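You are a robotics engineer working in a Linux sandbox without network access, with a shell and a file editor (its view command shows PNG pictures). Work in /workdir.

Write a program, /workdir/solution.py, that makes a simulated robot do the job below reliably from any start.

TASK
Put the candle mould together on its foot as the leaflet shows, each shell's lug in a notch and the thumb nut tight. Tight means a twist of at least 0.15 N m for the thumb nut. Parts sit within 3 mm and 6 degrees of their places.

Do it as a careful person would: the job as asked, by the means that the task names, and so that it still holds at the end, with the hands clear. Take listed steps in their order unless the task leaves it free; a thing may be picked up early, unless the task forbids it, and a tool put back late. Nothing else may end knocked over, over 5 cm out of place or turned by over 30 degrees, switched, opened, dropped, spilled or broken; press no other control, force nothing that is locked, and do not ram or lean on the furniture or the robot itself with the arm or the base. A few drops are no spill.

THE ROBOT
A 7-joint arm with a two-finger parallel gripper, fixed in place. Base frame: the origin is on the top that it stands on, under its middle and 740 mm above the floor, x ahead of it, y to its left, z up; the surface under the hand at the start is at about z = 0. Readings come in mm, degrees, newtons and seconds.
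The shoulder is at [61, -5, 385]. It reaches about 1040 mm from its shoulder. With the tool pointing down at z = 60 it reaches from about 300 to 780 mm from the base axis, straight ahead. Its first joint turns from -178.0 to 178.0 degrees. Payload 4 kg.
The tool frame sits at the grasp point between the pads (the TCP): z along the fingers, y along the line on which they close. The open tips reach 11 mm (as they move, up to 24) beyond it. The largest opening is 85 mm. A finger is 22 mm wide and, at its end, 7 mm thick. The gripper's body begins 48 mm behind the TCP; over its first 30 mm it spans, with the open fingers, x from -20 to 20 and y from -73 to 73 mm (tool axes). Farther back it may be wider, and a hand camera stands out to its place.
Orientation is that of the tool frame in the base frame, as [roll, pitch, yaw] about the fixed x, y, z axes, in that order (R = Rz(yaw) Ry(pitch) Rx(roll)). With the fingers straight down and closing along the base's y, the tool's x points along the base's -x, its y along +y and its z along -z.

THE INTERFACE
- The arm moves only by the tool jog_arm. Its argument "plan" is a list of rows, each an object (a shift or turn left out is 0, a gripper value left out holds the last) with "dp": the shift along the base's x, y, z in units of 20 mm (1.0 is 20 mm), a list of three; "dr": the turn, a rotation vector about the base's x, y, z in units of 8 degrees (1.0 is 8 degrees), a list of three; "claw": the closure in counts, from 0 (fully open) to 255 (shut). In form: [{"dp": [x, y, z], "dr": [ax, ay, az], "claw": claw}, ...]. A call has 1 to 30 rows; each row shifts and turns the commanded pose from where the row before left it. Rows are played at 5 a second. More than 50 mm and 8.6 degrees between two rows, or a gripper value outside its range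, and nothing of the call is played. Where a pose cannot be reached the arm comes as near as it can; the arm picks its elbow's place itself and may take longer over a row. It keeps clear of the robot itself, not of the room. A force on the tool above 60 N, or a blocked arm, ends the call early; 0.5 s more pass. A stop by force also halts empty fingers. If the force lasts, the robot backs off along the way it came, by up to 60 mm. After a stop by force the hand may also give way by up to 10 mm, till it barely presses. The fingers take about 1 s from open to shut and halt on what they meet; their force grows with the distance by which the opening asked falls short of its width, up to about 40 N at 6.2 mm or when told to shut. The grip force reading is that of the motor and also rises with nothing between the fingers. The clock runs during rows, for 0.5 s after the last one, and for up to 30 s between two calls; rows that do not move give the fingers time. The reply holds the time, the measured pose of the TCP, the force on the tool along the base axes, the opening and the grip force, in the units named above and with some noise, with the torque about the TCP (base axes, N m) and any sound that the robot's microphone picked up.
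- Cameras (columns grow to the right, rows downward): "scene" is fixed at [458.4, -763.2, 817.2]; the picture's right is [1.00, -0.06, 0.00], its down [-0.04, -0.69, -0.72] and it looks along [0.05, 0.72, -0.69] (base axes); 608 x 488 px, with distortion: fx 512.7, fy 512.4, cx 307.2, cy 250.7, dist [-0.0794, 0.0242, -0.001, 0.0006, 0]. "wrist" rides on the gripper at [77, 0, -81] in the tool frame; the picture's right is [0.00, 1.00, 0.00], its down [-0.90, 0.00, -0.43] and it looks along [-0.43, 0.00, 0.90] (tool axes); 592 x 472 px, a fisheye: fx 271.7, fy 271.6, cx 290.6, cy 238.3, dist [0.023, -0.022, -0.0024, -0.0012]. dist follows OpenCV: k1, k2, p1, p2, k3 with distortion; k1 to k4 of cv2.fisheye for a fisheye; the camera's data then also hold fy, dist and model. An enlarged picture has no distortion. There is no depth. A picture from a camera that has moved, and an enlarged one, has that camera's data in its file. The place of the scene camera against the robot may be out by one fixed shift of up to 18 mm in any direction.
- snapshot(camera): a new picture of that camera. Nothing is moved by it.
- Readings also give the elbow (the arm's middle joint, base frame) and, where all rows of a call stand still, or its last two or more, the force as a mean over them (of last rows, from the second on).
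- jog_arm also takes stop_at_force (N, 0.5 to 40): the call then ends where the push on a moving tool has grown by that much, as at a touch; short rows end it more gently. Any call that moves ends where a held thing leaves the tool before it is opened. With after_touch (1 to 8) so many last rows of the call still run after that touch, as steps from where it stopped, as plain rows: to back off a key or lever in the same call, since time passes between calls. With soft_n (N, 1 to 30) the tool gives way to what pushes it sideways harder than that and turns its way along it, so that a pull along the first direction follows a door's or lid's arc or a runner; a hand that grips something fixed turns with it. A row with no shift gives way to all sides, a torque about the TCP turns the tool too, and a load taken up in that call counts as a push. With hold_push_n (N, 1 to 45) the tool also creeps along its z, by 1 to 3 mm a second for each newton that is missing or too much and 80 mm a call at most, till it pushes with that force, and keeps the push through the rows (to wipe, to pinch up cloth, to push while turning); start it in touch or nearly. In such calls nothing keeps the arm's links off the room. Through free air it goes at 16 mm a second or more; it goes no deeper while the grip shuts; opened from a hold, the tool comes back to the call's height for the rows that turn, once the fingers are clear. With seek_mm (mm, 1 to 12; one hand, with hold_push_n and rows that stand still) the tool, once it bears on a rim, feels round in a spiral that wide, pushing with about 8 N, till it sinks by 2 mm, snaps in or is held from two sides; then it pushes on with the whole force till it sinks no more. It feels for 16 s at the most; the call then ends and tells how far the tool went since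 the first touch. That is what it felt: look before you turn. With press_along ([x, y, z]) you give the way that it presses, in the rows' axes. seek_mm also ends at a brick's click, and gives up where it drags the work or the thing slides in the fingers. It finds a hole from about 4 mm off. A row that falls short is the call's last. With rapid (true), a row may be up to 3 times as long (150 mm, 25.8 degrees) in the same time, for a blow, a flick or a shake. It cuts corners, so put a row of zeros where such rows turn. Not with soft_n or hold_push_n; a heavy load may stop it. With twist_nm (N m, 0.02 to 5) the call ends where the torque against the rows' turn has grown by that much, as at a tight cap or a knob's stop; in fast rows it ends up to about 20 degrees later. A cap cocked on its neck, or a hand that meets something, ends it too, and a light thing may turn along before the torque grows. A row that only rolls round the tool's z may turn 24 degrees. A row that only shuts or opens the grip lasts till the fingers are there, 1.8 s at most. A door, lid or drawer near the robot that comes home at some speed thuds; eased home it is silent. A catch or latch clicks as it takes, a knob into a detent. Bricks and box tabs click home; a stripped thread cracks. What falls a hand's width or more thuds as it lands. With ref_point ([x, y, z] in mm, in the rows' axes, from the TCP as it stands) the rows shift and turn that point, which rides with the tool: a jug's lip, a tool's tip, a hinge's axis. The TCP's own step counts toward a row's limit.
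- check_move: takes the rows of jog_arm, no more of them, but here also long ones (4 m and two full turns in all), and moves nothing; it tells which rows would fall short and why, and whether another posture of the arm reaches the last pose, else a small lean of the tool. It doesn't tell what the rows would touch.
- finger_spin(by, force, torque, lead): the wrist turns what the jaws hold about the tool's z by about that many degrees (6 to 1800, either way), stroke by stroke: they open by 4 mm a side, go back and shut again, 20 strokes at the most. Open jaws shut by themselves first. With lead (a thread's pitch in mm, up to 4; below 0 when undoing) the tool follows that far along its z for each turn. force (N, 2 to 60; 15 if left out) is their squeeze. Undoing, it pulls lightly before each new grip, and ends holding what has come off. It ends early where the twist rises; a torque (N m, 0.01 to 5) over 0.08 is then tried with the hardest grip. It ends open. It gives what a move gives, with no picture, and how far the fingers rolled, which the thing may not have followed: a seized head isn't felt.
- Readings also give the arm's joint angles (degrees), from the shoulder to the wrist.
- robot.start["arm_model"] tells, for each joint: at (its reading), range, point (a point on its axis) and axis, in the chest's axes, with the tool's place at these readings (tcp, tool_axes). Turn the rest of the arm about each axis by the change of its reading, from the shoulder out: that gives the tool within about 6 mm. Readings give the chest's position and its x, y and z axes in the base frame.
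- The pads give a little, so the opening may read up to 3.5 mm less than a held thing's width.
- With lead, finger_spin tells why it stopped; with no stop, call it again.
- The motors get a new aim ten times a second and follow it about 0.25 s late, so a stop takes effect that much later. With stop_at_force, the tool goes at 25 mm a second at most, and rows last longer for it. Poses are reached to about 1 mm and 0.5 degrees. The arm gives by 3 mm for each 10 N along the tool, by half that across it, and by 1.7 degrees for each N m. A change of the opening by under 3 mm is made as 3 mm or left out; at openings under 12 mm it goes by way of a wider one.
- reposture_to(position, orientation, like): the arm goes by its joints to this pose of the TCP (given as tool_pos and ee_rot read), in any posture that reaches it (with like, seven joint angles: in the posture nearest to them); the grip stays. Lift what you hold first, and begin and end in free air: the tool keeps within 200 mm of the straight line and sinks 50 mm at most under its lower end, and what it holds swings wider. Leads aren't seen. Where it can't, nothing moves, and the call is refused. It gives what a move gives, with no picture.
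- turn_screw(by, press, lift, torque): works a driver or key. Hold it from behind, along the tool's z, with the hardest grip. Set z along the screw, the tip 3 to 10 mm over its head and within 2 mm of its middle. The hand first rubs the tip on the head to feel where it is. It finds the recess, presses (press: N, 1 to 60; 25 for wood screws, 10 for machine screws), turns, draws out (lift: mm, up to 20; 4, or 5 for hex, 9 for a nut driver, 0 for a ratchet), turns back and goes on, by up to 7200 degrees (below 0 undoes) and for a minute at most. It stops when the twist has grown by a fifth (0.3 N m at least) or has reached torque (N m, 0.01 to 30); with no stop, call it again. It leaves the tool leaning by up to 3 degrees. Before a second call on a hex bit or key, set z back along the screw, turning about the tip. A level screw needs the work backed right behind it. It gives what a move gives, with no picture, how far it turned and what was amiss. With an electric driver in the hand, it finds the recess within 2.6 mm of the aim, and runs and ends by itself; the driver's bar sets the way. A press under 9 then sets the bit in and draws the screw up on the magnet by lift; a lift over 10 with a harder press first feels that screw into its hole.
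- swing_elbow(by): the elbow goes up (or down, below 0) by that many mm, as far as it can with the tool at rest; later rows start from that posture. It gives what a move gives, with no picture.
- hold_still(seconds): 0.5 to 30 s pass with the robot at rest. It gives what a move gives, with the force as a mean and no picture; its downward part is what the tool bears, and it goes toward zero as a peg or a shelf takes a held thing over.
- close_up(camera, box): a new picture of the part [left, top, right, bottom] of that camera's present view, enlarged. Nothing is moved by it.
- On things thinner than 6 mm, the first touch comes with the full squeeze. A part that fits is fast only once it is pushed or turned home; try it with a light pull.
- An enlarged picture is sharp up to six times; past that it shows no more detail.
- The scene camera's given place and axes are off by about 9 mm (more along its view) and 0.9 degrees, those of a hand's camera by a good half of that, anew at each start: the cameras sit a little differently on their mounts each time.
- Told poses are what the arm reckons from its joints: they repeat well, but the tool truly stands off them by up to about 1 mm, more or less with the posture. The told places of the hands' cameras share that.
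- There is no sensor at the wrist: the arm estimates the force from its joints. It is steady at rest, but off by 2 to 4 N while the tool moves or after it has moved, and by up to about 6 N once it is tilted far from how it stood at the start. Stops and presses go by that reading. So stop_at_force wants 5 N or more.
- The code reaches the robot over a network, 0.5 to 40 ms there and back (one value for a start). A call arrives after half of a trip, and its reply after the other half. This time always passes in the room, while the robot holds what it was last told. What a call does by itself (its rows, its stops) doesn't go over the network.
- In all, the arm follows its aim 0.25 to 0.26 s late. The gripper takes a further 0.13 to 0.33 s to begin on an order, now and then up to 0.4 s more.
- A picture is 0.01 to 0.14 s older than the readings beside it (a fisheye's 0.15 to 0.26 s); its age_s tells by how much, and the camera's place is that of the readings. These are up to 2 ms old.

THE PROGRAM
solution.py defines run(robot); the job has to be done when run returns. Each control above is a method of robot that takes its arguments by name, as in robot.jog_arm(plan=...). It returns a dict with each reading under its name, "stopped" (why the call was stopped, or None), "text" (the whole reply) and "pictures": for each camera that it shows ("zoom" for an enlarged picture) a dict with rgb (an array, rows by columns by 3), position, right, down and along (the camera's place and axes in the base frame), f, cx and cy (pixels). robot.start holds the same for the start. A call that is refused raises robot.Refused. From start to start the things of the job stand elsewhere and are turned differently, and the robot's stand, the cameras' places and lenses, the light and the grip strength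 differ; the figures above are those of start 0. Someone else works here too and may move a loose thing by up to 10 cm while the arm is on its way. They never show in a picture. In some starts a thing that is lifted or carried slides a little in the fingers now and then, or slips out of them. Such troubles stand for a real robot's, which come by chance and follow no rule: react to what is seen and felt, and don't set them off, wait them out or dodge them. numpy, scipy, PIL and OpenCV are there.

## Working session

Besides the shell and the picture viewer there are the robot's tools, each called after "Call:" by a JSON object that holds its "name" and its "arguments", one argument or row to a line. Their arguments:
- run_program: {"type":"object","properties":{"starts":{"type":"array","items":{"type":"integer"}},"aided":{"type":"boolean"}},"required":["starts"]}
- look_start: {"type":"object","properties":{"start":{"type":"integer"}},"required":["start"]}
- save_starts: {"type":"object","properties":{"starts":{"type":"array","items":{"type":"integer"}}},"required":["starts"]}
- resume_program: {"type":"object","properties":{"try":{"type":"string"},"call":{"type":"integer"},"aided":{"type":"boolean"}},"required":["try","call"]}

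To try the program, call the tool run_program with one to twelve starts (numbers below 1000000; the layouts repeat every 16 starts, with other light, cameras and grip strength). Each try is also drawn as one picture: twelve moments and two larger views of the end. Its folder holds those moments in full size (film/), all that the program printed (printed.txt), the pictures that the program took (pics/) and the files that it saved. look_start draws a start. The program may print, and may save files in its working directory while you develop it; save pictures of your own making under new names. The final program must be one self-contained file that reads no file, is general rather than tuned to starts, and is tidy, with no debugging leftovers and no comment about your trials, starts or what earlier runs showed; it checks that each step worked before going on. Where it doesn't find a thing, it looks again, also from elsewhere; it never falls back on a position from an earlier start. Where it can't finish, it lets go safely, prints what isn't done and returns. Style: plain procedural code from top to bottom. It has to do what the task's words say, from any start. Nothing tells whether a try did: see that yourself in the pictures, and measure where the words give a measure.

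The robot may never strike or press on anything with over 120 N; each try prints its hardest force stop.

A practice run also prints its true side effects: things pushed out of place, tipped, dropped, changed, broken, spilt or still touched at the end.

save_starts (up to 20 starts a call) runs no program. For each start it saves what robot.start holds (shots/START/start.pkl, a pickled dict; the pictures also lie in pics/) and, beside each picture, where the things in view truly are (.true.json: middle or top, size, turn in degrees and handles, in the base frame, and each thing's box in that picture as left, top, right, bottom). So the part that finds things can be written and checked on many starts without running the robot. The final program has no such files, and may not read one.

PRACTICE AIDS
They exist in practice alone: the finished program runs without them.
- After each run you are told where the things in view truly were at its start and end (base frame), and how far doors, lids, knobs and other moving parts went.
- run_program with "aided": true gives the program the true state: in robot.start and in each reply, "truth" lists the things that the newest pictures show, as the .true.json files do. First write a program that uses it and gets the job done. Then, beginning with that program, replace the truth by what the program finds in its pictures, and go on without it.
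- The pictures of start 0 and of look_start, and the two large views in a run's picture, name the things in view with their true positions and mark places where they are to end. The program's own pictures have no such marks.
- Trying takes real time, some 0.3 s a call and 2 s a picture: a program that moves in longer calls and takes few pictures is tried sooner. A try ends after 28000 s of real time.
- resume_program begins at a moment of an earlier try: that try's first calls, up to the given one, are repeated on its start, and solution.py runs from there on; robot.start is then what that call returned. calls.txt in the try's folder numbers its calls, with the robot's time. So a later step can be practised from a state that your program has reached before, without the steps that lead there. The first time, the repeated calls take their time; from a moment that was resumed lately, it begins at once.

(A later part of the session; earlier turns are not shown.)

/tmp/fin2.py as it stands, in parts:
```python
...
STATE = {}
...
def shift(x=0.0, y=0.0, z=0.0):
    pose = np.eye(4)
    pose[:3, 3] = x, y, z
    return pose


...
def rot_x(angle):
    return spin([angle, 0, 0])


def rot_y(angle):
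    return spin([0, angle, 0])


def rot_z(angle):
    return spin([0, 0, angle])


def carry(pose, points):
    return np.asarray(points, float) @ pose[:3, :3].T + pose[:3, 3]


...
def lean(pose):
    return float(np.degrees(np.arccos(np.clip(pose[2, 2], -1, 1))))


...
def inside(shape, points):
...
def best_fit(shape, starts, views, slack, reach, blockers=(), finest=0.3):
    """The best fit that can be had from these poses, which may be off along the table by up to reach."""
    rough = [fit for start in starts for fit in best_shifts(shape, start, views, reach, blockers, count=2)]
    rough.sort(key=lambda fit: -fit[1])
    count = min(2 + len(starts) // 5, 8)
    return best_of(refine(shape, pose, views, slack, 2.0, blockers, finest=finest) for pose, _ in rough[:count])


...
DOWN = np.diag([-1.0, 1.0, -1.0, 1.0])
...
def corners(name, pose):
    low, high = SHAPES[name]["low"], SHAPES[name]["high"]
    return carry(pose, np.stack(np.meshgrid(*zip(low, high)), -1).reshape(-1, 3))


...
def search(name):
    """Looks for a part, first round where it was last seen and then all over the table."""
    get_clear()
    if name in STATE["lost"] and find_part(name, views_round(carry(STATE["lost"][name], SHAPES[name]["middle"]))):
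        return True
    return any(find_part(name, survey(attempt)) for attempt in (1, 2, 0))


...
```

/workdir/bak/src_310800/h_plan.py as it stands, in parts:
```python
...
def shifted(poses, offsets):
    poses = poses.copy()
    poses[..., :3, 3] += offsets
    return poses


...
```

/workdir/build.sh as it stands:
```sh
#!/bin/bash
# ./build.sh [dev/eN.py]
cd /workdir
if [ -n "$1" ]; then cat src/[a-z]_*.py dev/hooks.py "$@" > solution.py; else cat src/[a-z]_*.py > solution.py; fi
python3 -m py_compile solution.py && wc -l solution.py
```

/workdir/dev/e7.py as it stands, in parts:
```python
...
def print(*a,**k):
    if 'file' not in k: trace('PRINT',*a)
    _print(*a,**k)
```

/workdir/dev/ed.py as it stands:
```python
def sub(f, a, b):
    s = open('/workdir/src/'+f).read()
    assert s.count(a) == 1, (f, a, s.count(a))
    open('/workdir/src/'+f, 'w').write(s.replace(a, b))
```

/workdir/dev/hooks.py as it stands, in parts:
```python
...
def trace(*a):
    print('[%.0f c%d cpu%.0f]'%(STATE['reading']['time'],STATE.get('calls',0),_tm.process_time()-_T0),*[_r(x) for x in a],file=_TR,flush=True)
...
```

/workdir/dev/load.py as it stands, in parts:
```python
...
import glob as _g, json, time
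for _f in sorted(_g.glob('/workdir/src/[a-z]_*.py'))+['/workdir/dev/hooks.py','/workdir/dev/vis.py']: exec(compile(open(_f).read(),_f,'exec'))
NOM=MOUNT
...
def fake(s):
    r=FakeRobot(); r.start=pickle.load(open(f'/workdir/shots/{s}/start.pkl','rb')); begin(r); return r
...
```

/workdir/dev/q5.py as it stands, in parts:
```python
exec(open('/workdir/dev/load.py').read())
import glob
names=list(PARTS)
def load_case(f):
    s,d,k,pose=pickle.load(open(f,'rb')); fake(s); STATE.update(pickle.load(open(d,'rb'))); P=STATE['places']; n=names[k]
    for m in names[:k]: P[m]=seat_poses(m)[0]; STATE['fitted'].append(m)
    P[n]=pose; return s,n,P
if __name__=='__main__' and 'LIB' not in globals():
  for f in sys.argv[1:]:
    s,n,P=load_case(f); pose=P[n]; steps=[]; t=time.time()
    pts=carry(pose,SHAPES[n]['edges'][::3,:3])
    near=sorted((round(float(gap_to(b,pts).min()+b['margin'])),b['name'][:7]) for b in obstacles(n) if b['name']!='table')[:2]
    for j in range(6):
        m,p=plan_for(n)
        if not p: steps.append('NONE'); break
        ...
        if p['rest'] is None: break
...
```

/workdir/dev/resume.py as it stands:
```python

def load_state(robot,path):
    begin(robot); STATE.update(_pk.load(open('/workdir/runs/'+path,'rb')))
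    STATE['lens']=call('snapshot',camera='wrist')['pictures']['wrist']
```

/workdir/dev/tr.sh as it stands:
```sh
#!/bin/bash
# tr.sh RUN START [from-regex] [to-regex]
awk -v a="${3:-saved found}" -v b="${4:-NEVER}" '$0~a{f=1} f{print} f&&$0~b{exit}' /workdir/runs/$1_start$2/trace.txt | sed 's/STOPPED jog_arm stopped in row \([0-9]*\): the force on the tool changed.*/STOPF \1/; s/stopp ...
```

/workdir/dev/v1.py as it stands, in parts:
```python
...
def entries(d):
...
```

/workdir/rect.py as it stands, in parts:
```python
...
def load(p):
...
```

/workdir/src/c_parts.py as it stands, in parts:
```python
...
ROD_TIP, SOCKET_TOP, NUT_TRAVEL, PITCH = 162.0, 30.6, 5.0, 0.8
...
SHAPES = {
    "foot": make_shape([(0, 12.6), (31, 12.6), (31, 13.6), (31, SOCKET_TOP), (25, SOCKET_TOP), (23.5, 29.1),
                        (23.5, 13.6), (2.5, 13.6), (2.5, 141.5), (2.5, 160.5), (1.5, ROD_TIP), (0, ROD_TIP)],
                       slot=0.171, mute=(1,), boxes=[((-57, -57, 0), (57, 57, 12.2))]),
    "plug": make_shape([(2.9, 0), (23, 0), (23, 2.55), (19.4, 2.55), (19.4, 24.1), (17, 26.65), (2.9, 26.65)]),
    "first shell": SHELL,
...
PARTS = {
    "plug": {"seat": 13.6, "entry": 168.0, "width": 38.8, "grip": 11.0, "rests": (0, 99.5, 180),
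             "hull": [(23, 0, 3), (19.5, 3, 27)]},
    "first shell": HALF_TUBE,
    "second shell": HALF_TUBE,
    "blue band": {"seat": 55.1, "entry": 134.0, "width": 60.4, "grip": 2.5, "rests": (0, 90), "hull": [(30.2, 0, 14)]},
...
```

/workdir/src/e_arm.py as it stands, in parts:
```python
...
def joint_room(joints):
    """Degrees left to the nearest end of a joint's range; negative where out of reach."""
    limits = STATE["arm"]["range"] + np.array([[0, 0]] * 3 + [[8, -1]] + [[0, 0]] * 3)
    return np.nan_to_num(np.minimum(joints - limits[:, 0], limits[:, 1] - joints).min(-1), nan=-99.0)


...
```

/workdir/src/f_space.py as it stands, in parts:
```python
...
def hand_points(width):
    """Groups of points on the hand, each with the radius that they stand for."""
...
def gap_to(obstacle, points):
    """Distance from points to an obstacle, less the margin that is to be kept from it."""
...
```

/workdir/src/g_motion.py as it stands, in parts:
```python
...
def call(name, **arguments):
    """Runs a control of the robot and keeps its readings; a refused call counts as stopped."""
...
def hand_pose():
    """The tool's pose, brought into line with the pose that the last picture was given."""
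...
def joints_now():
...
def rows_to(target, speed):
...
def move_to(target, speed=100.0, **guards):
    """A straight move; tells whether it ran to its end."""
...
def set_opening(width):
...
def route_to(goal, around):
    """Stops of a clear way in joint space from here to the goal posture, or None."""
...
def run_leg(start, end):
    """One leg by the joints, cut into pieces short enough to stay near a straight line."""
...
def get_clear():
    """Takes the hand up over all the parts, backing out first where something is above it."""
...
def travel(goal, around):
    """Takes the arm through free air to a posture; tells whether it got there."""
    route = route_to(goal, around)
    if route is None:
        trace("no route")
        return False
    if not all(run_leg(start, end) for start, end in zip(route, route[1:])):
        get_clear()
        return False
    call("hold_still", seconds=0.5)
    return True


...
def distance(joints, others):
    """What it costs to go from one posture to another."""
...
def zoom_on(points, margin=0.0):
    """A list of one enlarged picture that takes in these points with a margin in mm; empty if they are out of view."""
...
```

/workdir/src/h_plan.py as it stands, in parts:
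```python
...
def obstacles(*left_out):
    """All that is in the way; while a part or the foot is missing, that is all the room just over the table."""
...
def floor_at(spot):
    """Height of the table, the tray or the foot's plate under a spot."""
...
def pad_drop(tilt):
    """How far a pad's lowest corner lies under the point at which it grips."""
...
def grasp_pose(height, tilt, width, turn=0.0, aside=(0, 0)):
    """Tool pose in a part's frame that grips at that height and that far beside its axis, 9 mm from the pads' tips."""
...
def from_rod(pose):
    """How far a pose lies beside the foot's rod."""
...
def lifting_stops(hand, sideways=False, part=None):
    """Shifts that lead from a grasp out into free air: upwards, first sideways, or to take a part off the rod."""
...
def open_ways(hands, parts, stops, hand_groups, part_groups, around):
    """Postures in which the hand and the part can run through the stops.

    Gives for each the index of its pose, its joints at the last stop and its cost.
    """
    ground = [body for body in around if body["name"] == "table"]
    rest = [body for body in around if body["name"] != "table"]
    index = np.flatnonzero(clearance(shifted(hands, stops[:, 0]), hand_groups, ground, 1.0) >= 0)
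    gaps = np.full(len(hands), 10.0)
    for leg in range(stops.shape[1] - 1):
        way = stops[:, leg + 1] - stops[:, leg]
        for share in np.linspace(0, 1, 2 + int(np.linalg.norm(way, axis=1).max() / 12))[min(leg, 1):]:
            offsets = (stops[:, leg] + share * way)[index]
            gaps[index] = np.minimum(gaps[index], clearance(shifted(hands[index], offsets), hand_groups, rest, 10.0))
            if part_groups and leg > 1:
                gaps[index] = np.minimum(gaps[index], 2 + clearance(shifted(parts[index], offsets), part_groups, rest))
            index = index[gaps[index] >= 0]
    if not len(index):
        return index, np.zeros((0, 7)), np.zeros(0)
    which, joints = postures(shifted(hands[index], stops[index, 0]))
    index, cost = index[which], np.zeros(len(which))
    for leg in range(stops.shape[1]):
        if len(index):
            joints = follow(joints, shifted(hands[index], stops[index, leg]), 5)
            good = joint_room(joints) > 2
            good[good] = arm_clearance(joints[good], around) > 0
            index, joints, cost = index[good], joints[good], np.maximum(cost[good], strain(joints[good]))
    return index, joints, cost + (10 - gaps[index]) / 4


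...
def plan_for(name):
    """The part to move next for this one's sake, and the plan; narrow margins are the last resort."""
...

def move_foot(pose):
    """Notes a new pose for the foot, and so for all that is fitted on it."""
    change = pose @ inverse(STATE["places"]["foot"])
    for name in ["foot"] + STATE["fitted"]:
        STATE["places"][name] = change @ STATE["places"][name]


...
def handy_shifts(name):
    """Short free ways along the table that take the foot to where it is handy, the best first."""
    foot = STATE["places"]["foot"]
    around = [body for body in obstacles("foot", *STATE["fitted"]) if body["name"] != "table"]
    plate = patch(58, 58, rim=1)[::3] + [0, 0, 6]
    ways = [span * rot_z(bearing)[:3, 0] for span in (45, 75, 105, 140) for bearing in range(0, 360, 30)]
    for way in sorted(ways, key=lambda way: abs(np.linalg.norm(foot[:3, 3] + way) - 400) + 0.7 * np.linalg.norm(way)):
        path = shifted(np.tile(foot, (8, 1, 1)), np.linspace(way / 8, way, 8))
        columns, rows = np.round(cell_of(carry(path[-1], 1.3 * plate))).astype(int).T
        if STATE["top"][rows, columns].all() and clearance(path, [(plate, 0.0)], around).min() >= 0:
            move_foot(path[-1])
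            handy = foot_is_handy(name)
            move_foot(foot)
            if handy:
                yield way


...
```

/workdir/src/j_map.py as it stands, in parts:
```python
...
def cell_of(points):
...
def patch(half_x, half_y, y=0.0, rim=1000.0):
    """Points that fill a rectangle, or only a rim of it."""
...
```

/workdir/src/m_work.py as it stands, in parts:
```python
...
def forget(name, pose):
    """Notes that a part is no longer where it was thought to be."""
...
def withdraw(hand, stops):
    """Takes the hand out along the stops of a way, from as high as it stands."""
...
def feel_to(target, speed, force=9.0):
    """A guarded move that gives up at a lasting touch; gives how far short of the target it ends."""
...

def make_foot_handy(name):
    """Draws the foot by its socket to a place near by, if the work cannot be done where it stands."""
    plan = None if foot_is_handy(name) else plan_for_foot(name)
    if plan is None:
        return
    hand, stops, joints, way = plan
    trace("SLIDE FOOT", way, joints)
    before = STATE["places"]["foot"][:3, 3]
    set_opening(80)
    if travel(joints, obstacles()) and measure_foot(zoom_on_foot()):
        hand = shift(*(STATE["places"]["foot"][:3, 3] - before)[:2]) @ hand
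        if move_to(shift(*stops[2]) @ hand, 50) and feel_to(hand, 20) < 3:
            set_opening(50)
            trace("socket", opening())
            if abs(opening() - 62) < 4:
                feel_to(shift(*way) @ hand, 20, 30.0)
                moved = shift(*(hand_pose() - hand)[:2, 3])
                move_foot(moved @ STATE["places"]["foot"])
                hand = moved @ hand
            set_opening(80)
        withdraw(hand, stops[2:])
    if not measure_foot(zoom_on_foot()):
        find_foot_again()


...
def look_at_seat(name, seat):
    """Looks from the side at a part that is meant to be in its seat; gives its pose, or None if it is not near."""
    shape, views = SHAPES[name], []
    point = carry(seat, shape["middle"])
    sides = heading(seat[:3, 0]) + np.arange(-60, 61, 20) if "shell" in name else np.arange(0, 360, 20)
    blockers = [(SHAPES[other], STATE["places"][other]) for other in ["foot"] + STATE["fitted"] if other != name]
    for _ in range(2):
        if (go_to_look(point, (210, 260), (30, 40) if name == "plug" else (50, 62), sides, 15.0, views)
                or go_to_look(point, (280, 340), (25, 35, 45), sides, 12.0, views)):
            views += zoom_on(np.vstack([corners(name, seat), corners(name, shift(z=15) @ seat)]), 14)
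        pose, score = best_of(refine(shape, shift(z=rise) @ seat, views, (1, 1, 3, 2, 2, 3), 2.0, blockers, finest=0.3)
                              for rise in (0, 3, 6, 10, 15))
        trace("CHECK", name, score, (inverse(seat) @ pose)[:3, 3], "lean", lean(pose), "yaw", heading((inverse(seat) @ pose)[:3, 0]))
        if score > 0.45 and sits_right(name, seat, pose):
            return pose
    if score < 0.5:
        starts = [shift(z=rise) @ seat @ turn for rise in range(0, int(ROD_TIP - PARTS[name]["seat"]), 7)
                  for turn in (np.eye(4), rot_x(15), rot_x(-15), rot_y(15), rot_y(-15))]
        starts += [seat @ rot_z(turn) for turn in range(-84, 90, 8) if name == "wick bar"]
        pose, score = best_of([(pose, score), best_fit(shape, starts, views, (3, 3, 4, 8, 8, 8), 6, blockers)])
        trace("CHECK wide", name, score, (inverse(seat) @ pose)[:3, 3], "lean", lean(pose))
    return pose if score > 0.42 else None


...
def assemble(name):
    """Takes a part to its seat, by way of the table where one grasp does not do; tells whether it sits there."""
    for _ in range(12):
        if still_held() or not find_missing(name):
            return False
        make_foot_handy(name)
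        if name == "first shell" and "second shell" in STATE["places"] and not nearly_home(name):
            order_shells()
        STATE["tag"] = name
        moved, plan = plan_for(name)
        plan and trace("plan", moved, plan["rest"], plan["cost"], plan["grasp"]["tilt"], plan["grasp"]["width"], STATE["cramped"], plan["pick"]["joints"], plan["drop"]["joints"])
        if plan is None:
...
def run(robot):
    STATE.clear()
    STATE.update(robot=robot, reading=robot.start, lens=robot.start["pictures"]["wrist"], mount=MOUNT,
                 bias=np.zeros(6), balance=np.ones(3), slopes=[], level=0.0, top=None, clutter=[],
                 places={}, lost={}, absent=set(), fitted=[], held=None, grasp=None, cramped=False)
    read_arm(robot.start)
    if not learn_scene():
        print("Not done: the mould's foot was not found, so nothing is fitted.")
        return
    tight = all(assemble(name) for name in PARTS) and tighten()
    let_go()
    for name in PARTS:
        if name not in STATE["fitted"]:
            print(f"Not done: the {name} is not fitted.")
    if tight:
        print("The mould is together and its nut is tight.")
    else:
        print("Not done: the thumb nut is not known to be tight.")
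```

```bash
cd /workdir && python3 - <<'EOF'
exec(open('dev/ed.py').read())
sub('m_work.py','''    shape, views = SHAPES[name], []
    point = carry(seat, shape["middle"])
''','''    shape, views, wide = SHAPES[name], [], []
    point = carry(seat, shape["middle"])
    rises = range(0, 30 if "shell" in name else int(ROD_TIP - PARTS[name]["seat"]), 7)
''')
sub('m_work.py','''            return pose
    if score < 0.5:
        starts = [shift(z=rise) @ seat @ turn for rise in range(0, int(ROD_TIP - PARTS[name]["seat"]), 7)
                  for turn in (np.eye(4), rot_x(15), rot_x(-15), rot_y(15), rot_y(-15))]
''','''            return pose
        wide += zoom_on(np.vstack([corners(name, seat), corners(name, shift(z=rises[-1]) @ seat)]), 20)
    if score < 0.5:
        starts = [shift(z=rise) @ seat @ turn
                  for rise in rises for turn in (np.eye(4), rot_x(15), rot_x(-15), rot_y(15), rot_y(-15))]
''')
sub('m_work.py','best_fit(shape, starts, views, (3, 3, 4, 8, 8, 8), 6, blockers)','best_fit(shape, starts, wide, (3, 3, 4, 8, 8, 8), 6, blockers)')

sub('h_plan.py','''def move_foot(pose):''','''def roomy_shifts(name):
    """Short free ways along the table that take a part to where it has more room, the best first."""
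    pose = STATE["places"][name]
    points = SHAPES[name]["edges"][::4, :3]
    around = [body for body in obstacles(name) if body["name"] != "table"]
    found = []
    for span, bearing in product((50, 90), range(0, 360, 20)):
        way = span * rot_z(bearing)[:3, 0]
        path = shifted(np.tile(pose, (10, 1, 1)), np.linspace(0 * way, way, 10))
        gaps = np.array([gap_to(body, path[:, None, :3, 3] + points @ pose[:3, :3].T).min(1) for body in around])
        end = carry(path[-1], SHAPES[name]["middle"])
        columns, rows = np.round(cell_of(end + patch(60, 60, rim=1))).astype(int).T
        if STATE["top"][rows, columns].all() and (gaps >= np.minimum(gaps[:, :1] - 1, 0)).all():
            found.append((max(abs(np.hypot(*end[:2]) - 480) - 120, 0) / 2 - min(gaps[:, -1].min(), 60) + span / 10, way))
    return [way for _, way in sorted(found, key=lambda choice: choice[0])]


def plan_for_drag(name):
    """A pose of the shut finger tips on a part, its stops and posture, and a way along which to draw the part."""
    pose, groups = STATE["places"][name], hand_points(0)
    spot = carry(pose, SHAPES[name]["middle"]) * [1, 1, 0]
    column = spot + patch(8, 8) + np.arange(0, 120)[:, None, None] * [0, 0, 1]
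    top = column[inside(SHAPES[name], carry(inverse(pose), column))][:, 2].max(initial=floor_at(spot) + 1)
    hands = np.array([shift(*spot) @ grasp_pose(top + pad_drop(tilt), tilt, 2, turn)
                      for tilt in (0, 20, 35, 50, 62, -20, -35) for turn in range(0, 360, 30)])
    stops = np.array([lifting_stops(hand) for hand in hands])
    index, joints, cost = open_ways(hands, hands, stops, groups, [], obstacles(name))
    cost += np.array([lean(hand @ DOWN) for hand in hands])[index] / 15 + distance(joints, joints_now())
    for way in roomy_shifts(name)[:8] if len(index) else ():
        onward = np.concatenate([stops[:, :1], stops + way], 1)
        free = np.isin(index, open_ways(hands, hands, onward, groups, [], obstacles(name))[0])
        if free.any():
            best = np.argmin(np.where(free, cost, np.inf))
            return hands[index[best]], stops[index[best]], joints[best], way
    return None


def move_foot(pose):''')
sub('m_work.py','''def make_foot_handy(name):''','''def drag_out(name):
    """Draws a part that cannot be gripped where it lies into the open, with the shut finger tips pressed on it."""
    pose, plan = STATE["places"][name], None if from_rod(STATE["places"][name]) < 40 else plan_for_drag(name)
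    trace("DRAG", plan and (plan[0][:3, 3], plan[0][:3, 2], plan[3]))
    if plan:
        hand, stops, joints, way = plan
        set_opening(0)
        if travel(joints, obstacles()) and move_to(shift(*stops[2]) @ hand, 50):
            feel_to(shift(z=-3) @ hand, 15, 6.0)
            start = hand_pose()
            call("jog_arm", plan=rows_to(shift(*way) @ start, 20), hold_push_n=8, press_along=[0, 0, -1])
            moved = shift(*(hand_pose() - start)[:2, 3])
            trace("dragged", hand_pose()[:3, 3] - start[:3, 3], STATE["reading"]["wrist_force"])
            withdraw(moved @ hand, stops[2:])
            pose = moved @ pose
        get_clear()
        set_opening(60)
    forget(name, pose)


def make_foot_handy(name):''')
sub('m_work.py','''        if plan is None:
            forget(name, STATE["places"][name])
        gripped''','''        if plan is None:
            drag_out(name)
        gripped''')
EOF
cat > dev/q7.py <<'EOF'
LIB=1
exec(open('/workdir/dev/q5.py').read())
for f in sys.argv[1:]:
    s,n,P=load_case(f); pose=P[n]; steps=[]; t=time.time()
    pts=carry(pose,SHAPES[n]['edges'][::3,:3])
    near=sorted((round(float(gap_to(b,pts).min()+b['margin'])),b['name'][:7]) for b in obstacles(n) if b['name']!='table')[:2]
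    for j in range(7):
        m,p=plan_for(n)
        if not p:
            d=plan_for_drag(n)
            if not d: steps.append('NONE%d'%len(roomy_shifts(n))); break
            steps.append(('drag',np.round(d[3][:2]).tolist(),round(lean(d[0]@DOWN)))); P[n]=shift(*d[3])@P[n]; continue
        steps.append((m[:3],p['rest'],p['grasp']['tilt'])); P[m]=p['drop']['part']
        if p['rest'] is None: break
    ok=p and p['rest'] is None
    if not ok or 'drag' in str(steps): print('ok  ' if ok else 'FAIL',f[10:-4],s,n,round(lean(pose)),np.round(pose[:2,3]),near,steps,'%.0fs'%(time.time()-t),flush=True)
EOF
ls /tmp/case_* | sort > /tmp/cl; (timeout 550 python3 dev/q7.py $(awk 'NR%2' /tmp/cl) > /tmp/o1 2>&1 & timeout 550 python3 dev/q7.py /tmp/case_167.pkl $(awk 'NR%2==0' /tmp/cl) > /tmp/o2 2>&1; wait); cat /tmp/o1 /tmp/o2 | cut -c1-230
```

```text
ok   167 7 second shell 95 [122. 260.] [(19, 'tray 0'), (19, 'tray 0')] [('drag', [-69.0, 58.0], 20), ('sec', None, -35)] 34s
FAIL 3_191 3 blue band 0 [505. 134.] [(0, 'leaflet'), (20, 'leaflet')] ['NONE22'] 3s
ok   3_27 0 thumb nut 90 [451.  66.] [(5, 'foot'), (42, 'foot')] [('drag', [69.0, -58.0], 20), ('thu', 0, 58), ('thu', None, 0)] 9s
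ok   167 7 second shell 95 [122. 260.] [(19, 'tray 0'), (19, 'tray 0')] [('drag', [-69.0, 58.0], 20), ('sec', None, -35)] 34s
ok   3_6 13 thumb nut 90 [444. -34.] [(0, 'foot'), (46, 'foot')] [('drag', [47.0, -17.0], 20), ('thu', 90, 238), ('thu', 0, 64), ('thu', None, 0)] 16s
```

```bash
cd /workdir && grep -n "def roomy_shifts" -A18 src/h_plan.py | head -5 && python3 - <<'EOF'
exec(open('dev/ed.py').read())
sub('h_plan.py','''def roomy_shifts(name):''','''def over_table(points):
    """The share of the points that lie over the table's top."""
    return ndimage.map_coordinates(STATE["top"], cell_of(points).T[::-1], float, order=0).mean()


def roomy_shifts(name):''')
sub('h_plan.py','''        columns, rows = np.round(cell_of(end + patch(60, 60, rim=1))).astype(int).T
        if STATE["top"][rows, columns].all() and (gaps >= np.minimum(gaps[:, :1] - 1, 0)).all():
            found.append((max(abs(np.hypot(*end[:2]) - 480) - 120, 0) / 2 - min(gaps[:, -1].min(), 60) + span / 10, way))
''','''        if over_table(end + patch(60, 60)) == 1 and (gaps >= np.minimum(gaps[:, :1] - 1, 0)).all():
            room = min(gaps[:, -1].min(), 60) + 200 * over_table(end + patch(160, 160))
            found.append((max(abs(np.hypot(*end[:2]) - 480) - 120, 0) / 2 + span / 10 - room, way))
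''')
sub('h_plan.py','''        columns, rows = np.round(cell_of(carry(path[-1], 1.3 * plate))).astype(int).T
        if STATE["top"][rows, columns].all() and clearance''','''        if over_table(carry(path[-1], 1.3 * plate)) == 1 and clearance''')
sub('m_work.py','''    pose, plan = STATE["places"][name], None if from_rod(STATE["places"][name]) < 40 else plan_for_drag(name)
''','''    pose = STATE["places"][name]
    plan = None if from_rod(pose) < 40 else plan_for_drag(name)
''')
EOF
python3 dev/q7.py /tmp/case_167.pkl /tmp/case_3_27.pkl /tmp/case_3_6.pkl; sed -n '228,236p' runs/025_start167/calls.txt
cat > dev/e15.py <<'EOF'

def run(robot):
    load_state(robot,'025_start167/state_first_shell.pkl')
    forget('second shell',shift(137,266,54))
    trace(assemble('second shell'))
EOF
./build.sh dev/resume.py dev/e15.py
```

```text
338:def roomy_shifts(name):
339-    """Short free ways along the table that take a part to where it has more room, the best first."""
340-    pose = STATE["places"][name]
341-    points = SHAPES[name]["edges"][::4, :3]
342-    around = [body for body in obstacles(name) if body["name"] != "table"]
ok   167 7 second shell 95 [122. 260.] [(19, 'tray 0'), (19, 'tray 0')] [('drag', [-69.0, 58.0], 20), ('sec', None, -35)] 31s
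ok   3_27 0 thumb nut 90 [451.  66.] [(5, 'foot'), (42, 'foot')] [('drag', [69.0, -58.0], 20), ('thu', 0, 58), ('thu', None, 0)] 10s
ok   3_6 13 thumb nut 90 [444. -34.] [(0, 'foot'), (46, 'foot')] [('drag', [47.0, -17.0], 20), ('thu', 90, 238), ('thu', 0, 64), ('thu', None, 0)] 14s
228 353.2 s jog_arm
229 354.5 s jog_arm
230 356.0 s jog_arm
231 357.5 s hold_still
232 359.1 s jog_arm
233 360.4 s jog_arm
234 361.5 s jog_arm
235 362.6 s jog_arm
236 363.7 s jog_arm
2393 solution.py
```

Call:
{"name": "resume_program", "arguments": {
  "try": "025_start167",
  "call": 233
}}

```text
start 167: the program ran to its end; ended at 502 s after 47 calls; force stops 0; side effects: none; picture: runs/030_start167/film.png
truly, at the start (base frame, mm): mould foot middle [280.0, 188.0, 81.0], turned 35.0 degrees; seal plug middle [359.0, 411.0, 14.0], turned -17.0 degrees; mould shell middle [254.0, 402.0, 60.0], turned 74.0 degrees; mould shell middle [90.0, 270.0, 55.0], turned 177.0 degrees; wide blue band middle [254.0, -297.0, 7.0], turned -88.0 degrees; narrow yellow band middle [355.0, -58.0, 7.0], turned -77.0 degrees; pouring collar middle [175.0, -210.0, 16.0], turned -90.0 degrees; wick bar middle [175.0, -110.0, 10.0], turned -90.0 degrees; thumb nut middle [161.0, 487.0, 13.0], turned -135.0 degrees; candle mould leaflet middle [495.0, 120.0, 133.0], turned -90.0 degrees
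truly, at the end (base frame, mm): mould foot middle [280.0, 188.0, 81.0], turned 35.0 degrees; seal plug middle [280.0, 188.0, 28.0], turned -58.0 degrees; mould shell middle [293.0, 197.0, 72.0], turned 36.0 degrees; mould shell middle [5.0, 326.0, 13.0], turned -67.0 degrees; wide blue band middle [254.0, -297.0, 7.0], turned -88.0 degrees; narrow yellow band middle [355.0, -58.0, 7.0], turned -77.0 degrees; pouring collar middle [175.0, -210.0, 16.0], turned -90.0 degrees; wick bar middle [175.0, -110.0, 10.0], turned -90.0 degrees; thumb nut middle [161.0, 487.0, 13.0], turned -135.0 degrees; shell tray middle [225.0, 400.0, 7.0], turned -90.0 degrees; pink daisy t-shirt middle [246.0, 663.0, 32.0], its own corners (two of the hem, then the upper outer ends) [[250.0, 584.0, 1.0], [242.0, 656.0, 1.0], [344.0, 712.0, 1.0], [169.0, 608.0, 1.0]], the middle of its top edge [268.0, 747.0, 5.0], 21% lying open
```

```bash
cd /workdir && W=200 dev/tr.sh 030 167 spots | grep -v "inspect.* 0 [17] " | head -70
```

```text
[367 c227] second shell spots [[[96.0 260.0] 2.2200000286102295] [[128.0 80.0] 0.9599999785423279] [[64.0 -492.0] 0.7799999713897705] [[356.0 -20.0] 0.75]]
[371 c231] inspect second shell [96.0 260.0] 95.4 7 0.23 [121.37 260.91 29.02] -4.13 loose 0.62 95.14
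[371 c231] DRAG [[71.57 272.33 37.7] [-0.17 -0.3 -0.94] [-68.94 57.85 0.0]]
[411 c236]   feel [-0.36 0.2 1.14] [1.7 0.0 0.1]
[416 c237] dragged [-69.5 57.4 -2.4] [2.7 -0.9 6.8]
[434 c250] second shell spots [[[12.0 336.0] 2.0] [[-104.0 132.0] 0.7599999904632568] [[588.0 672.0] 0.7300000190734863] [[516.0 624.0] 0.699999988079071]]
[438 c254] inspect second shell [12.0 336.0] 95.4 7 0.36 [57.48 327.43 33.1] -1.76 loose 0.6 95.62
[438 c254] plan second shell None 14.39 -35 45.9 False [169.65 88.2 70.0 76.72 -24.56 91.66 -100.13] [32.94 36.52 0.0 88.99 1.34 89.57 1.91]
[462 c255] no route
[462 c255] plan second shell None 14.39 -35 45.9 False [169.65 88.2 70.0 76.72 -24.56 91.66 -100.13] [32.94 36.52 0.0 88.99 1.34 89.57 1.91]
[466 c256] no route
[466 c256] plan second shell None 14.39 -35 45.9 False [169.65 88.2 70.0 76.72 -24.56 91.66 -100.13] [32.94 36.52 0.0 88.99 1.34 89.57 1.91]
[469 c257] no route
[469 c257] plan second shell None 14.39 -35 45.9 False [169.65 88.2 70.0 76.72 -24.56 91.66 -100.13] [32.94 36.52 0.0 88.99 1.34 89.57 1.91]
[474 c258] no route
[474 c258] plan second shell None 14.39 -35 45.9 False [169.65 88.2 70.0 76.72 -24.56 91.66 -100.13] [32.94 36.52 0.0 88.99 1.34 89.57 1.91]
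[478 c259] no route
[478 c259] plan second shell None 14.39 -35 45.9 False [169.65 88.2 70.0 76.72 -24.56 91.66 -100.13] [32.94 36.52 0.0 88.99 1.34 89.57 1.91]
[482 c260] no route
[482 c260] plan second shell None 14.39 -35 45.9 False [169.65 88.2 70.0 76.72 -24.56 91.66 -100.13] [32.94 36.52 0.0 88.99 1.34 89.57 1.91]
[486 c261] no route
[486 c261] plan second shell None 14.39 -35 45.9 False [169.65 88.2 70.0 76.72 -24.56 91.66 -100.13] [32.94 36.52 0.0 88.99 1.34 89.57 1.91]
[490 c262] no route
[490 c262] plan second shell None 14.39 -35 45.9 False [169.65 88.2 70.0 76.72 -24.56 91.66 -100.13] [32.94 36.52 0.0 88.99 1.34 89.57 1.91]
[494 c263] no route
[494 c263] plan second shell None 14.39 -35 45.9 False [169.65 88.2 70.0 76.72 -24.56 91.66 -100.13] [32.94 36.52 0.0 88.99 1.34 89.57 1.91]
[498 c264] no route
[498 c264] plan second shell None 14.39 -35 45.9 False [169.65 88.2 70.0 76.72 -24.56 91.66 -100.13] [32.94 36.52 0.0 88.99 1.34 89.57 1.91]
[502 c265] no route
[502 c265] False
```

```bash
cd /workdir && python3 - <<'EOF'
exec(open('dev/ed.py').read())
sub('e_arm.py','''    """Degrees left to the nearest end of a joint's range; negative where out of reach."""
    limits = STATE["arm"]["range"] + np.array([[0, 0]] * 3 + [[8, -1]] + [[0, 0]] * 3)
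''','''    """Degrees left to the nearest end of a joint's range, or to the mast; negative where out of reach."""
    limits = STATE["arm"]["range"] + np.array([[0, -62], [0, 0], [0, 0], [8, -1]] + [[0, 0]] * 3)
''')
sub('g_motion.py','''    """Takes the arm through free air to a posture; tells whether it got there."""
    route = route_to(goal, around)
    if route is None:
        trace("no route")
        return False
    if not all(run_leg(start, end) for start, end in zip(route, route[1:])):
        get_clear()
        return False
    call("hold_still", seconds=0.5)
    return True
''','''    """Takes the arm through free air to a posture; tells whether it got there, and notes if there is no way."""
    route = route_to(goal, around)
    if route is None:
        trace("no route")
        STATE["barred"].append(goal)
    elif all(run_leg(start, end) for start, end in zip(route, route[1:])):
        call("hold_still", seconds=0.5)
        return True
    get_clear()
    return False
''')
sub('h_plan.py','''    return index, joints, cost + (10 - gaps[index]) / 4
''','''    for barred in STATE["barred"]:
        good = np.abs(joints - barred).max(1) > 15
        index, joints, cost = index[good], joints[good], cost[good]
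    return index, joints, cost + (10 - gaps[index]) / 4
''')
sub('m_work.py','''tells whether it sits there."""
    for _ in range(12):''','''tells whether it sits there."""
    STATE["barred"] = []
    for _ in range(14):''')
sub('m_work.py','''places={}, lost={}, absent=set(), fitted=[], held=None, grasp=None, cramped=False)''','''places={}, lost={}, absent=set(), fitted=[], barred=[], held=None, grasp=None, cramped=False)''')
s=open('dev/hooks.py').read().replace("cramped=False)","cramped=False,barred=[])"); open('dev/hooks.py','w').write(s)
EOF
python3 - <<'EOF'
exec(open('/workdir/dev/load.py').read())
fake(7); print(STATE['arm']['range'])
import re,glob,ast
q=[]
for d in glob.glob('/workdir/runs/02[1-5]_start*/trace.txt'):
    for l in open(d):
        m=re.search(r'plan .*(\[.*?\]) (\[.*?\])$',l)
        if m: q+=[(ast.literal_eval(m[k])[0],d[14:26]) for k in (1,2)]
print(sorted(q)[-8:], sorted(q)[:4])
EOF
./build.sh dev/resume.py dev/e15.py
```

```text
[[-175.  175.]
 [-126.  126.]
 [-175.  175.]
 [   2.  145.]
 [-175.  175.]
 [-117.  117.]
 [-175.  175.]]
[(78.42, '021_start11/'), (79.4, '024_start121'), (80.54, '025_start160'), (83.7, '025_start163'), (84.24, '021_start7/t'), (84.31, '025_start167'), (84.55, '025_start163'), (87.42, '024_start115')] [(-122.7, '024_start126'), (-122.35, '025_start166'), (-122.27, '021_start6/t'), (-122.04, '025_start162')]
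2397 solution.py
```

Call:
{"name": "resume_program", "arguments": {
  "try": "025_start167",
  "call": 233
}}

```text
start 167: the program ran to its end; ended at 1896 s after 525 calls; force stops 0; side effects: none; picture: runs/031_start167/film.png
truly, at the start (base frame, mm): mould foot middle [280.0, 188.0, 81.0], turned 35.0 degrees; seal plug middle [359.0, 411.0, 14.0], turned -17.0 degrees; mould shell middle [254.0, 402.0, 60.0], turned 74.0 degrees; mould shell middle [90.0, 270.0, 55.0], turned 177.0 degrees; wide blue band middle [254.0, -297.0, 7.0], turned -88.0 degrees; narrow yellow band middle [355.0, -58.0, 7.0], turned -77.0 degrees; pouring collar middle [175.0, -210.0, 16.0], turned -90.0 degrees; wick bar middle [175.0, -110.0, 10.0], turned -90.0 degrees; thumb nut middle [161.0, 487.0, 13.0], turned -135.0 degrees; candle mould leaflet middle [495.0, 120.0, 133.0], turned -90.0 degrees
truly, at the end (base frame, mm): mould foot middle [280.0, 188.0, 81.0], turned 35.0 degrees; seal plug middle [280.0, 188.0, 28.0], turned -58.0 degrees; mould shell middle [293.0, 197.0, 72.0], turned 36.0 degrees; mould shell middle [330.0, 716.0, 16.0], turned -138.0 degrees; wide blue band middle [254.0, -297.0, 7.0], turned -88.0 degrees; narrow yellow band middle [355.0, -58.0, 7.0], turned -77.0 degrees; pouring collar middle [175.0, -210.0, 16.0], turned -90.0 degrees; wick bar middle [175.0, -110.0, 10.0], turned -90.0 degrees; thumb nut middle [161.0, 487.0, 13.0], turned -135.0 degrees; candle mould leaflet middle [495.0, 120.0, 133.0], turned -90.0 degrees; mould parts tray middle [225.0, -160.0, 5.0], turned -90.0 degrees; shell tray middle [226.0, 400.0, 7.0], turned -90.0 degrees
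The second shell has left the fingers.
The second shell has left the fingers.
The second shell has left the fingers.
The second shell has left the fingers.
The second shell has left the fingers.
```

```bash
cd /workdir && W=170 dev/tr.sh 031 167 spots | grep -v "inspect.* 0 [17] \|spots" | head -70
```

```text
[371 c231] inspect second shell [92.0 260.0] 95.4 7 0.22 [121.35 261.85 29.63] -3.52 loose 0.62 95.18
[371 c231] DRAG [[71.52 272.34 37.7] [-0.17 -0.3 -0.94] [-68.94 57.85 0.0]]
[411 c236]   feel [0.33 0.27 0.12] [0.6 -0.7 1.5]
[416 c237] dragged [-67.7 56.8 -1.2] [4.0 -2.2 8.1]
[435 c252] inspect second shell [12.0 336.0] 95.4 7 0.37 [57.54 327.51 32.18] -1.33 loose 0.62 95.28
[435 c252] plan second shell 0 8.02 90 45.9 False [84.55 46.11 -35.0 108.61 32.15 50.19 40.05] [60.09 80.75 0.0 117.02 61.1 -98.81 15.5]
[469 c257] part second shell [0.73] 0.73 [-0.05 -0.47 -1.28] [57.5 326.73 31.84] -68.18
[471 c259] part second shell [0.71] 0.69 [0.13 -0.0 -0.14] [57.63 326.73 31.7] -67.79
[475 c261]   feel [0.48 0.4 0.19] [1.7 0.0 0.3]
[476 c262] gripped 45.9 29.9 [1.7 0.4 1.0]
[492 c268] STOPPED reposture_to the held thing left the tool
[492 c268] TEXT ['heard: thud thud']
[495 c270] LOST 35.7 0.0 [57.76 554.71 110.22]
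[521 c288] inspect second shell [28.0 656.0] 95.4 7 0.4 [28.84 630.88 32.12] -63.33 loose 0.68 95.32
[521 c288] plan second shell 95.4 3.04 -125 45.9 False [83.41 56.51 0.0 77.29 133.82 -34.13 65.47] [79.4 47.15 0.0 100.84 124.63 -34.49 117.98]
[553 c293] part second shell [0.75] 0.75 [-0.61 -0.01 -0.56] [28.72 630.75 32.18] -128.9
[555 c295] part second shell [0.66] 0.61 [-0.18 0.17 -0.29] [28.54 630.92 31.89] -128.42
[559 c297]   feel [0.83 0.27 -0.6] [-1.2 -1.0 -1.9]
[560 c298] gripped 45.9 30.4 [-1.4 -1.6 -1.4]
[568 c303]   wide 0.51 [0.51 0.51 0.32 0.19 0.19]
[568 c303] in hand second shell 0.51 [0.14 -0.6 0.11] [0.37 0.13 0.12] w 45.9 30.0
[574 c305]   feel [-0.14 0.26 0.71] [-1.3 -0.4 -2.5]
[599 c322] inspect second shell [28.0 516.0] 95.4 7 0.39 [62.12 508.96 32.32] -31.29 loose 0.65 95.52
[599 c322] plan second shell 0 8.61 90 45.9 False [86.63 54.61 -35.0 86.06 51.72 54.58 6.58] [46.62 78.85 0.0 95.75 103.32 -91.25 -5.25]
[633 c328] part second shell [0.76] 0.76 [0.24 -0.04 -0.97] [62.13 508.56 31.77] 35.74
[636 c330] part second shell [0.71] 0.75 [0.01 0.09 -0.15] [62.13 508.65 31.63] 35.68
[639 c332]   feel [0.36 0.15 -0.48] [0.9 0.5 0.6]
[641 c333] gripped 45.9 30.5 [1.6 0.7 1.1]
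[656 c340] in hand second shell 0.79 [-0.22 0.1 0.73] [-0.1 -0.42 0.38] w 45.9 30.3
[661 c342]   feel [-0.14 -0.03 -0.03] [-3.4 -3.8 -4.3]
[668 c348] STOPPED reposture_to it found no way there; nothing moved
[671 c350] STOPPED reposture_to it found no way there; nothing moved
[673 c352] STOPPED reposture_to it found no way there; nothing moved
[688 c364] plan second shell None 5.77 -15 45.9 False [82.54 39.45 0.0 101.37 155.75 -35.72 86.76] [32.04 17.13 0.0 112.46 0.92 65.48 2.76]
[696 c369] part second shell [0.83] 0.83 [-0.09 0.03 -0.14] [33.45 512.21 -0.53] 149.98
[698 c371] part second shell [0.79] 0.84 [-0.06 0.14 0.1] [33.4 512.35 -0.43] 149.95
[702 c373]   feel [0.01 -0.05 -0.79] [-0.4 1.6 -0.2]
[703 c374] gripped 45.9 30.8 [-0.3 -0.2 -0.3]
[706 c376] STOPPED jog_arm stopped in row 4: the held thing left the tool
[707 c377] LOST 35.7 0.0 [47.01 504.38 54.77]
[739 c395] inspect second shell [0.0 516.0] 95.4 7 0.4 [40.92 497.14 32.63] -32.62 loose 0.66 95.18
[739 c395] plan second shell 0 9.74 90 45.9 False [75.75 71.16 -70.0 86.06 79.26 79.36 -10.1] [46.62 78.85 0.0 95.75 103.32 -91.25 -5.25]
[761 c400] part second shell [0.75] 0.74 [0.45 0.27 0.09] [41.35 497.23 32.09] 33.82
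[764 c402] part second shell [0.75] 0.75 [0.09 -0.02 -0.26] [41.44 497.22 31.83] 33.67
[767 c404]   feel [0.13 0.44 -0.22] [0.3 -0.1 -0.4]
[769 c405] gripped 45.9 30.6 [0.3 0.2 -0.2]
[774 c408] STOPPED reposture_to the held thing left the tool
[774 c408] TEXT ['heard: thud']
[775 c409] LOST 35.7 0.0 [32.88 493.06 221.85]
[782 c414] STOPPED reposture_to it found no way there; nothing moved
[785 c416] STOPPED reposture_to it found no way there; nothing moved
[786 c418] STOPPED reposture_to it found no way there; nothing moved
[786 c419] STOPPED reposture_to it found no way there; nothing moved
[786 c420] STOPPED reposture_to it found no way there; nothing moved
[788 c422] STOPPED reposture_to it found no way there; nothing moved
[804 c429] inspect second shell [56.0 500.0] 95.4 7 0.17 [28.23 511.67 33.88] 165.51 loose 0.19 93.43
[804 c429] inspect second shell [56.0 500.0] -90 7 0.36 [21.91 506.69 3.84] 155.46 loose 0.41 88.49
[831 c435] inspect second shell [28.0 168.0] 95.4 7 0.15 [123.57 181.05 33.41] 2.44 loose 0.2 94.41
[831 c435] inspect second shell [28.0 168.0] -90 7 0.1 [125.35 170.22 -0.81] 168.79 loose 0.1 84.91
[858 c441] inspect second shell [340.0 -12.0] 95.4 7 0.13 [410.93 -37.39 34.13] 0.25 loose 0.12 105.32
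[858 c441] inspect second shell [340.0 -12.0] -90 7 0.15 [432.79 -20.53 -2.58] -7.36 loose 0.16 89.56
[886 c447] inspect second shell [152.0 -28.0] 95.4 7 0.13 [116.11 -92.38 33.32] -88.81 loose 0.15 80.2
[886 c447] inspect second shell [152.0 -28.0] -90 7 0.11 [145.65 -96.89 -0.89] -174.56 loose 0.11 83.12
[956 c477] inspect second shell [60.0 500.0] 95.4 7 0.23 [126.74 481.19 33.5] -12.87 loose 0.21 98.03
[956 c477] inspect second shell [60.0 500.0] -90 7 0.31 [21.62 507.09 2.87] 151.72 loose 0.38 87.68
[984 c483] inspect second shell [128.0 100.0] 95.4 7 0.18 [110.11 147.73 33.39] 85.79 loose 0.2 95.78
[984 c483] inspect second shell [128.0 100.0] -90 7 0.13 [92.82 159.05 1.02] 129.69 loose 0.13 88.45
[1011 c489] inspect second shell [144.0 -32.0] 95.4 7 0.12 [120.68 -20.43 33.98] 86.5 loose 0.14 107.98
[1011 c489] inspect second shell [144.0 -32.0] -90 7 0.13 [150.17 -97.01 -1.23] 145.98 loose 0.12 90.55
[1041 c495] inspect second shell [-108.0 -100.0] 95.4 7 0.12 [-152.82 -170.77 32.85] -88.85 loose 0.17 89.76
```

```bash
cd /workdir && W=150 dev/tr.sh 031 167 "c495" | grep -v "inspect.* 0 [17] \|spots\|no way there\|inspect.* 0\.[012][0-9]* .* loose 0\.[012]\|part second\| feel" | head -60; python3 dev/v1.py 031_start167 776 805 400
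```

```text
[1095 c520] inspect second shell [84.0 472.0] -90 7 0.38 [21.93 507.13 3.34] 150.35 loose 0.43 88.5
[1095 c520] plan second shell 0 6.93 70 45.9 False [67.94 46.11 0.0 96.73 -28.74 44.35 -58.51] [87.15 63.67 0.0 104.79 -91.4 -69.86 12.3]
[1137 c530] gripped 41.5 19.0 [0.0 -0.6 2.3]
[1138 c531] STOPPED jog_arm stopped in row 3: the held thing left the tool
[1139 c532] LOST 35.4 0.0 [24.62 506.99 30.76]
[1161 c547] inspect second shell [72.0 496.0] -90 7 0.28 [20.53 507.24 2.88] 174.19 loose 0.47 85.15
[1161 c547] plan second shell 0 6.94 70 45.9 False [71.65 45.23 0.0 96.66 -22.53 42.5 -66.56] [87.15 63.67 0.0 104.79 -91.4 -69.86 12.3]
[1202 c557] gripped 43.9 33.8 [-1.0 -1.1 -0.8]
[1215 c563] STOPPED reposture_to the held thing left the tool
[1216 c564] LOST 35.7 0.1 [247.65 715.18 240.31]
[1242 c578] inspect second shell [348.0 700.0] 95.4 7 0.29 [277.49 727.05 33.06] 169.45 loose 0.51 99.14
[1416 c625] inspect second shell [348.0 692.0] 95.4 7 0.3 [277.28 727.34 32.4] 170.12 loose 0.5 99.1
[1594 c671] inspect second shell [356.0 684.0] 95.4 7 0.31 [277.7 725.26 32.06] 171.58 loose 0.48 99.08
[1789 c721] inspect second shell [340.0 700.0] 95.4 7 0.3 [277.22 727.35 33.2] 169.32 loose 0.47 99.05
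[1896 c743] False
4
```

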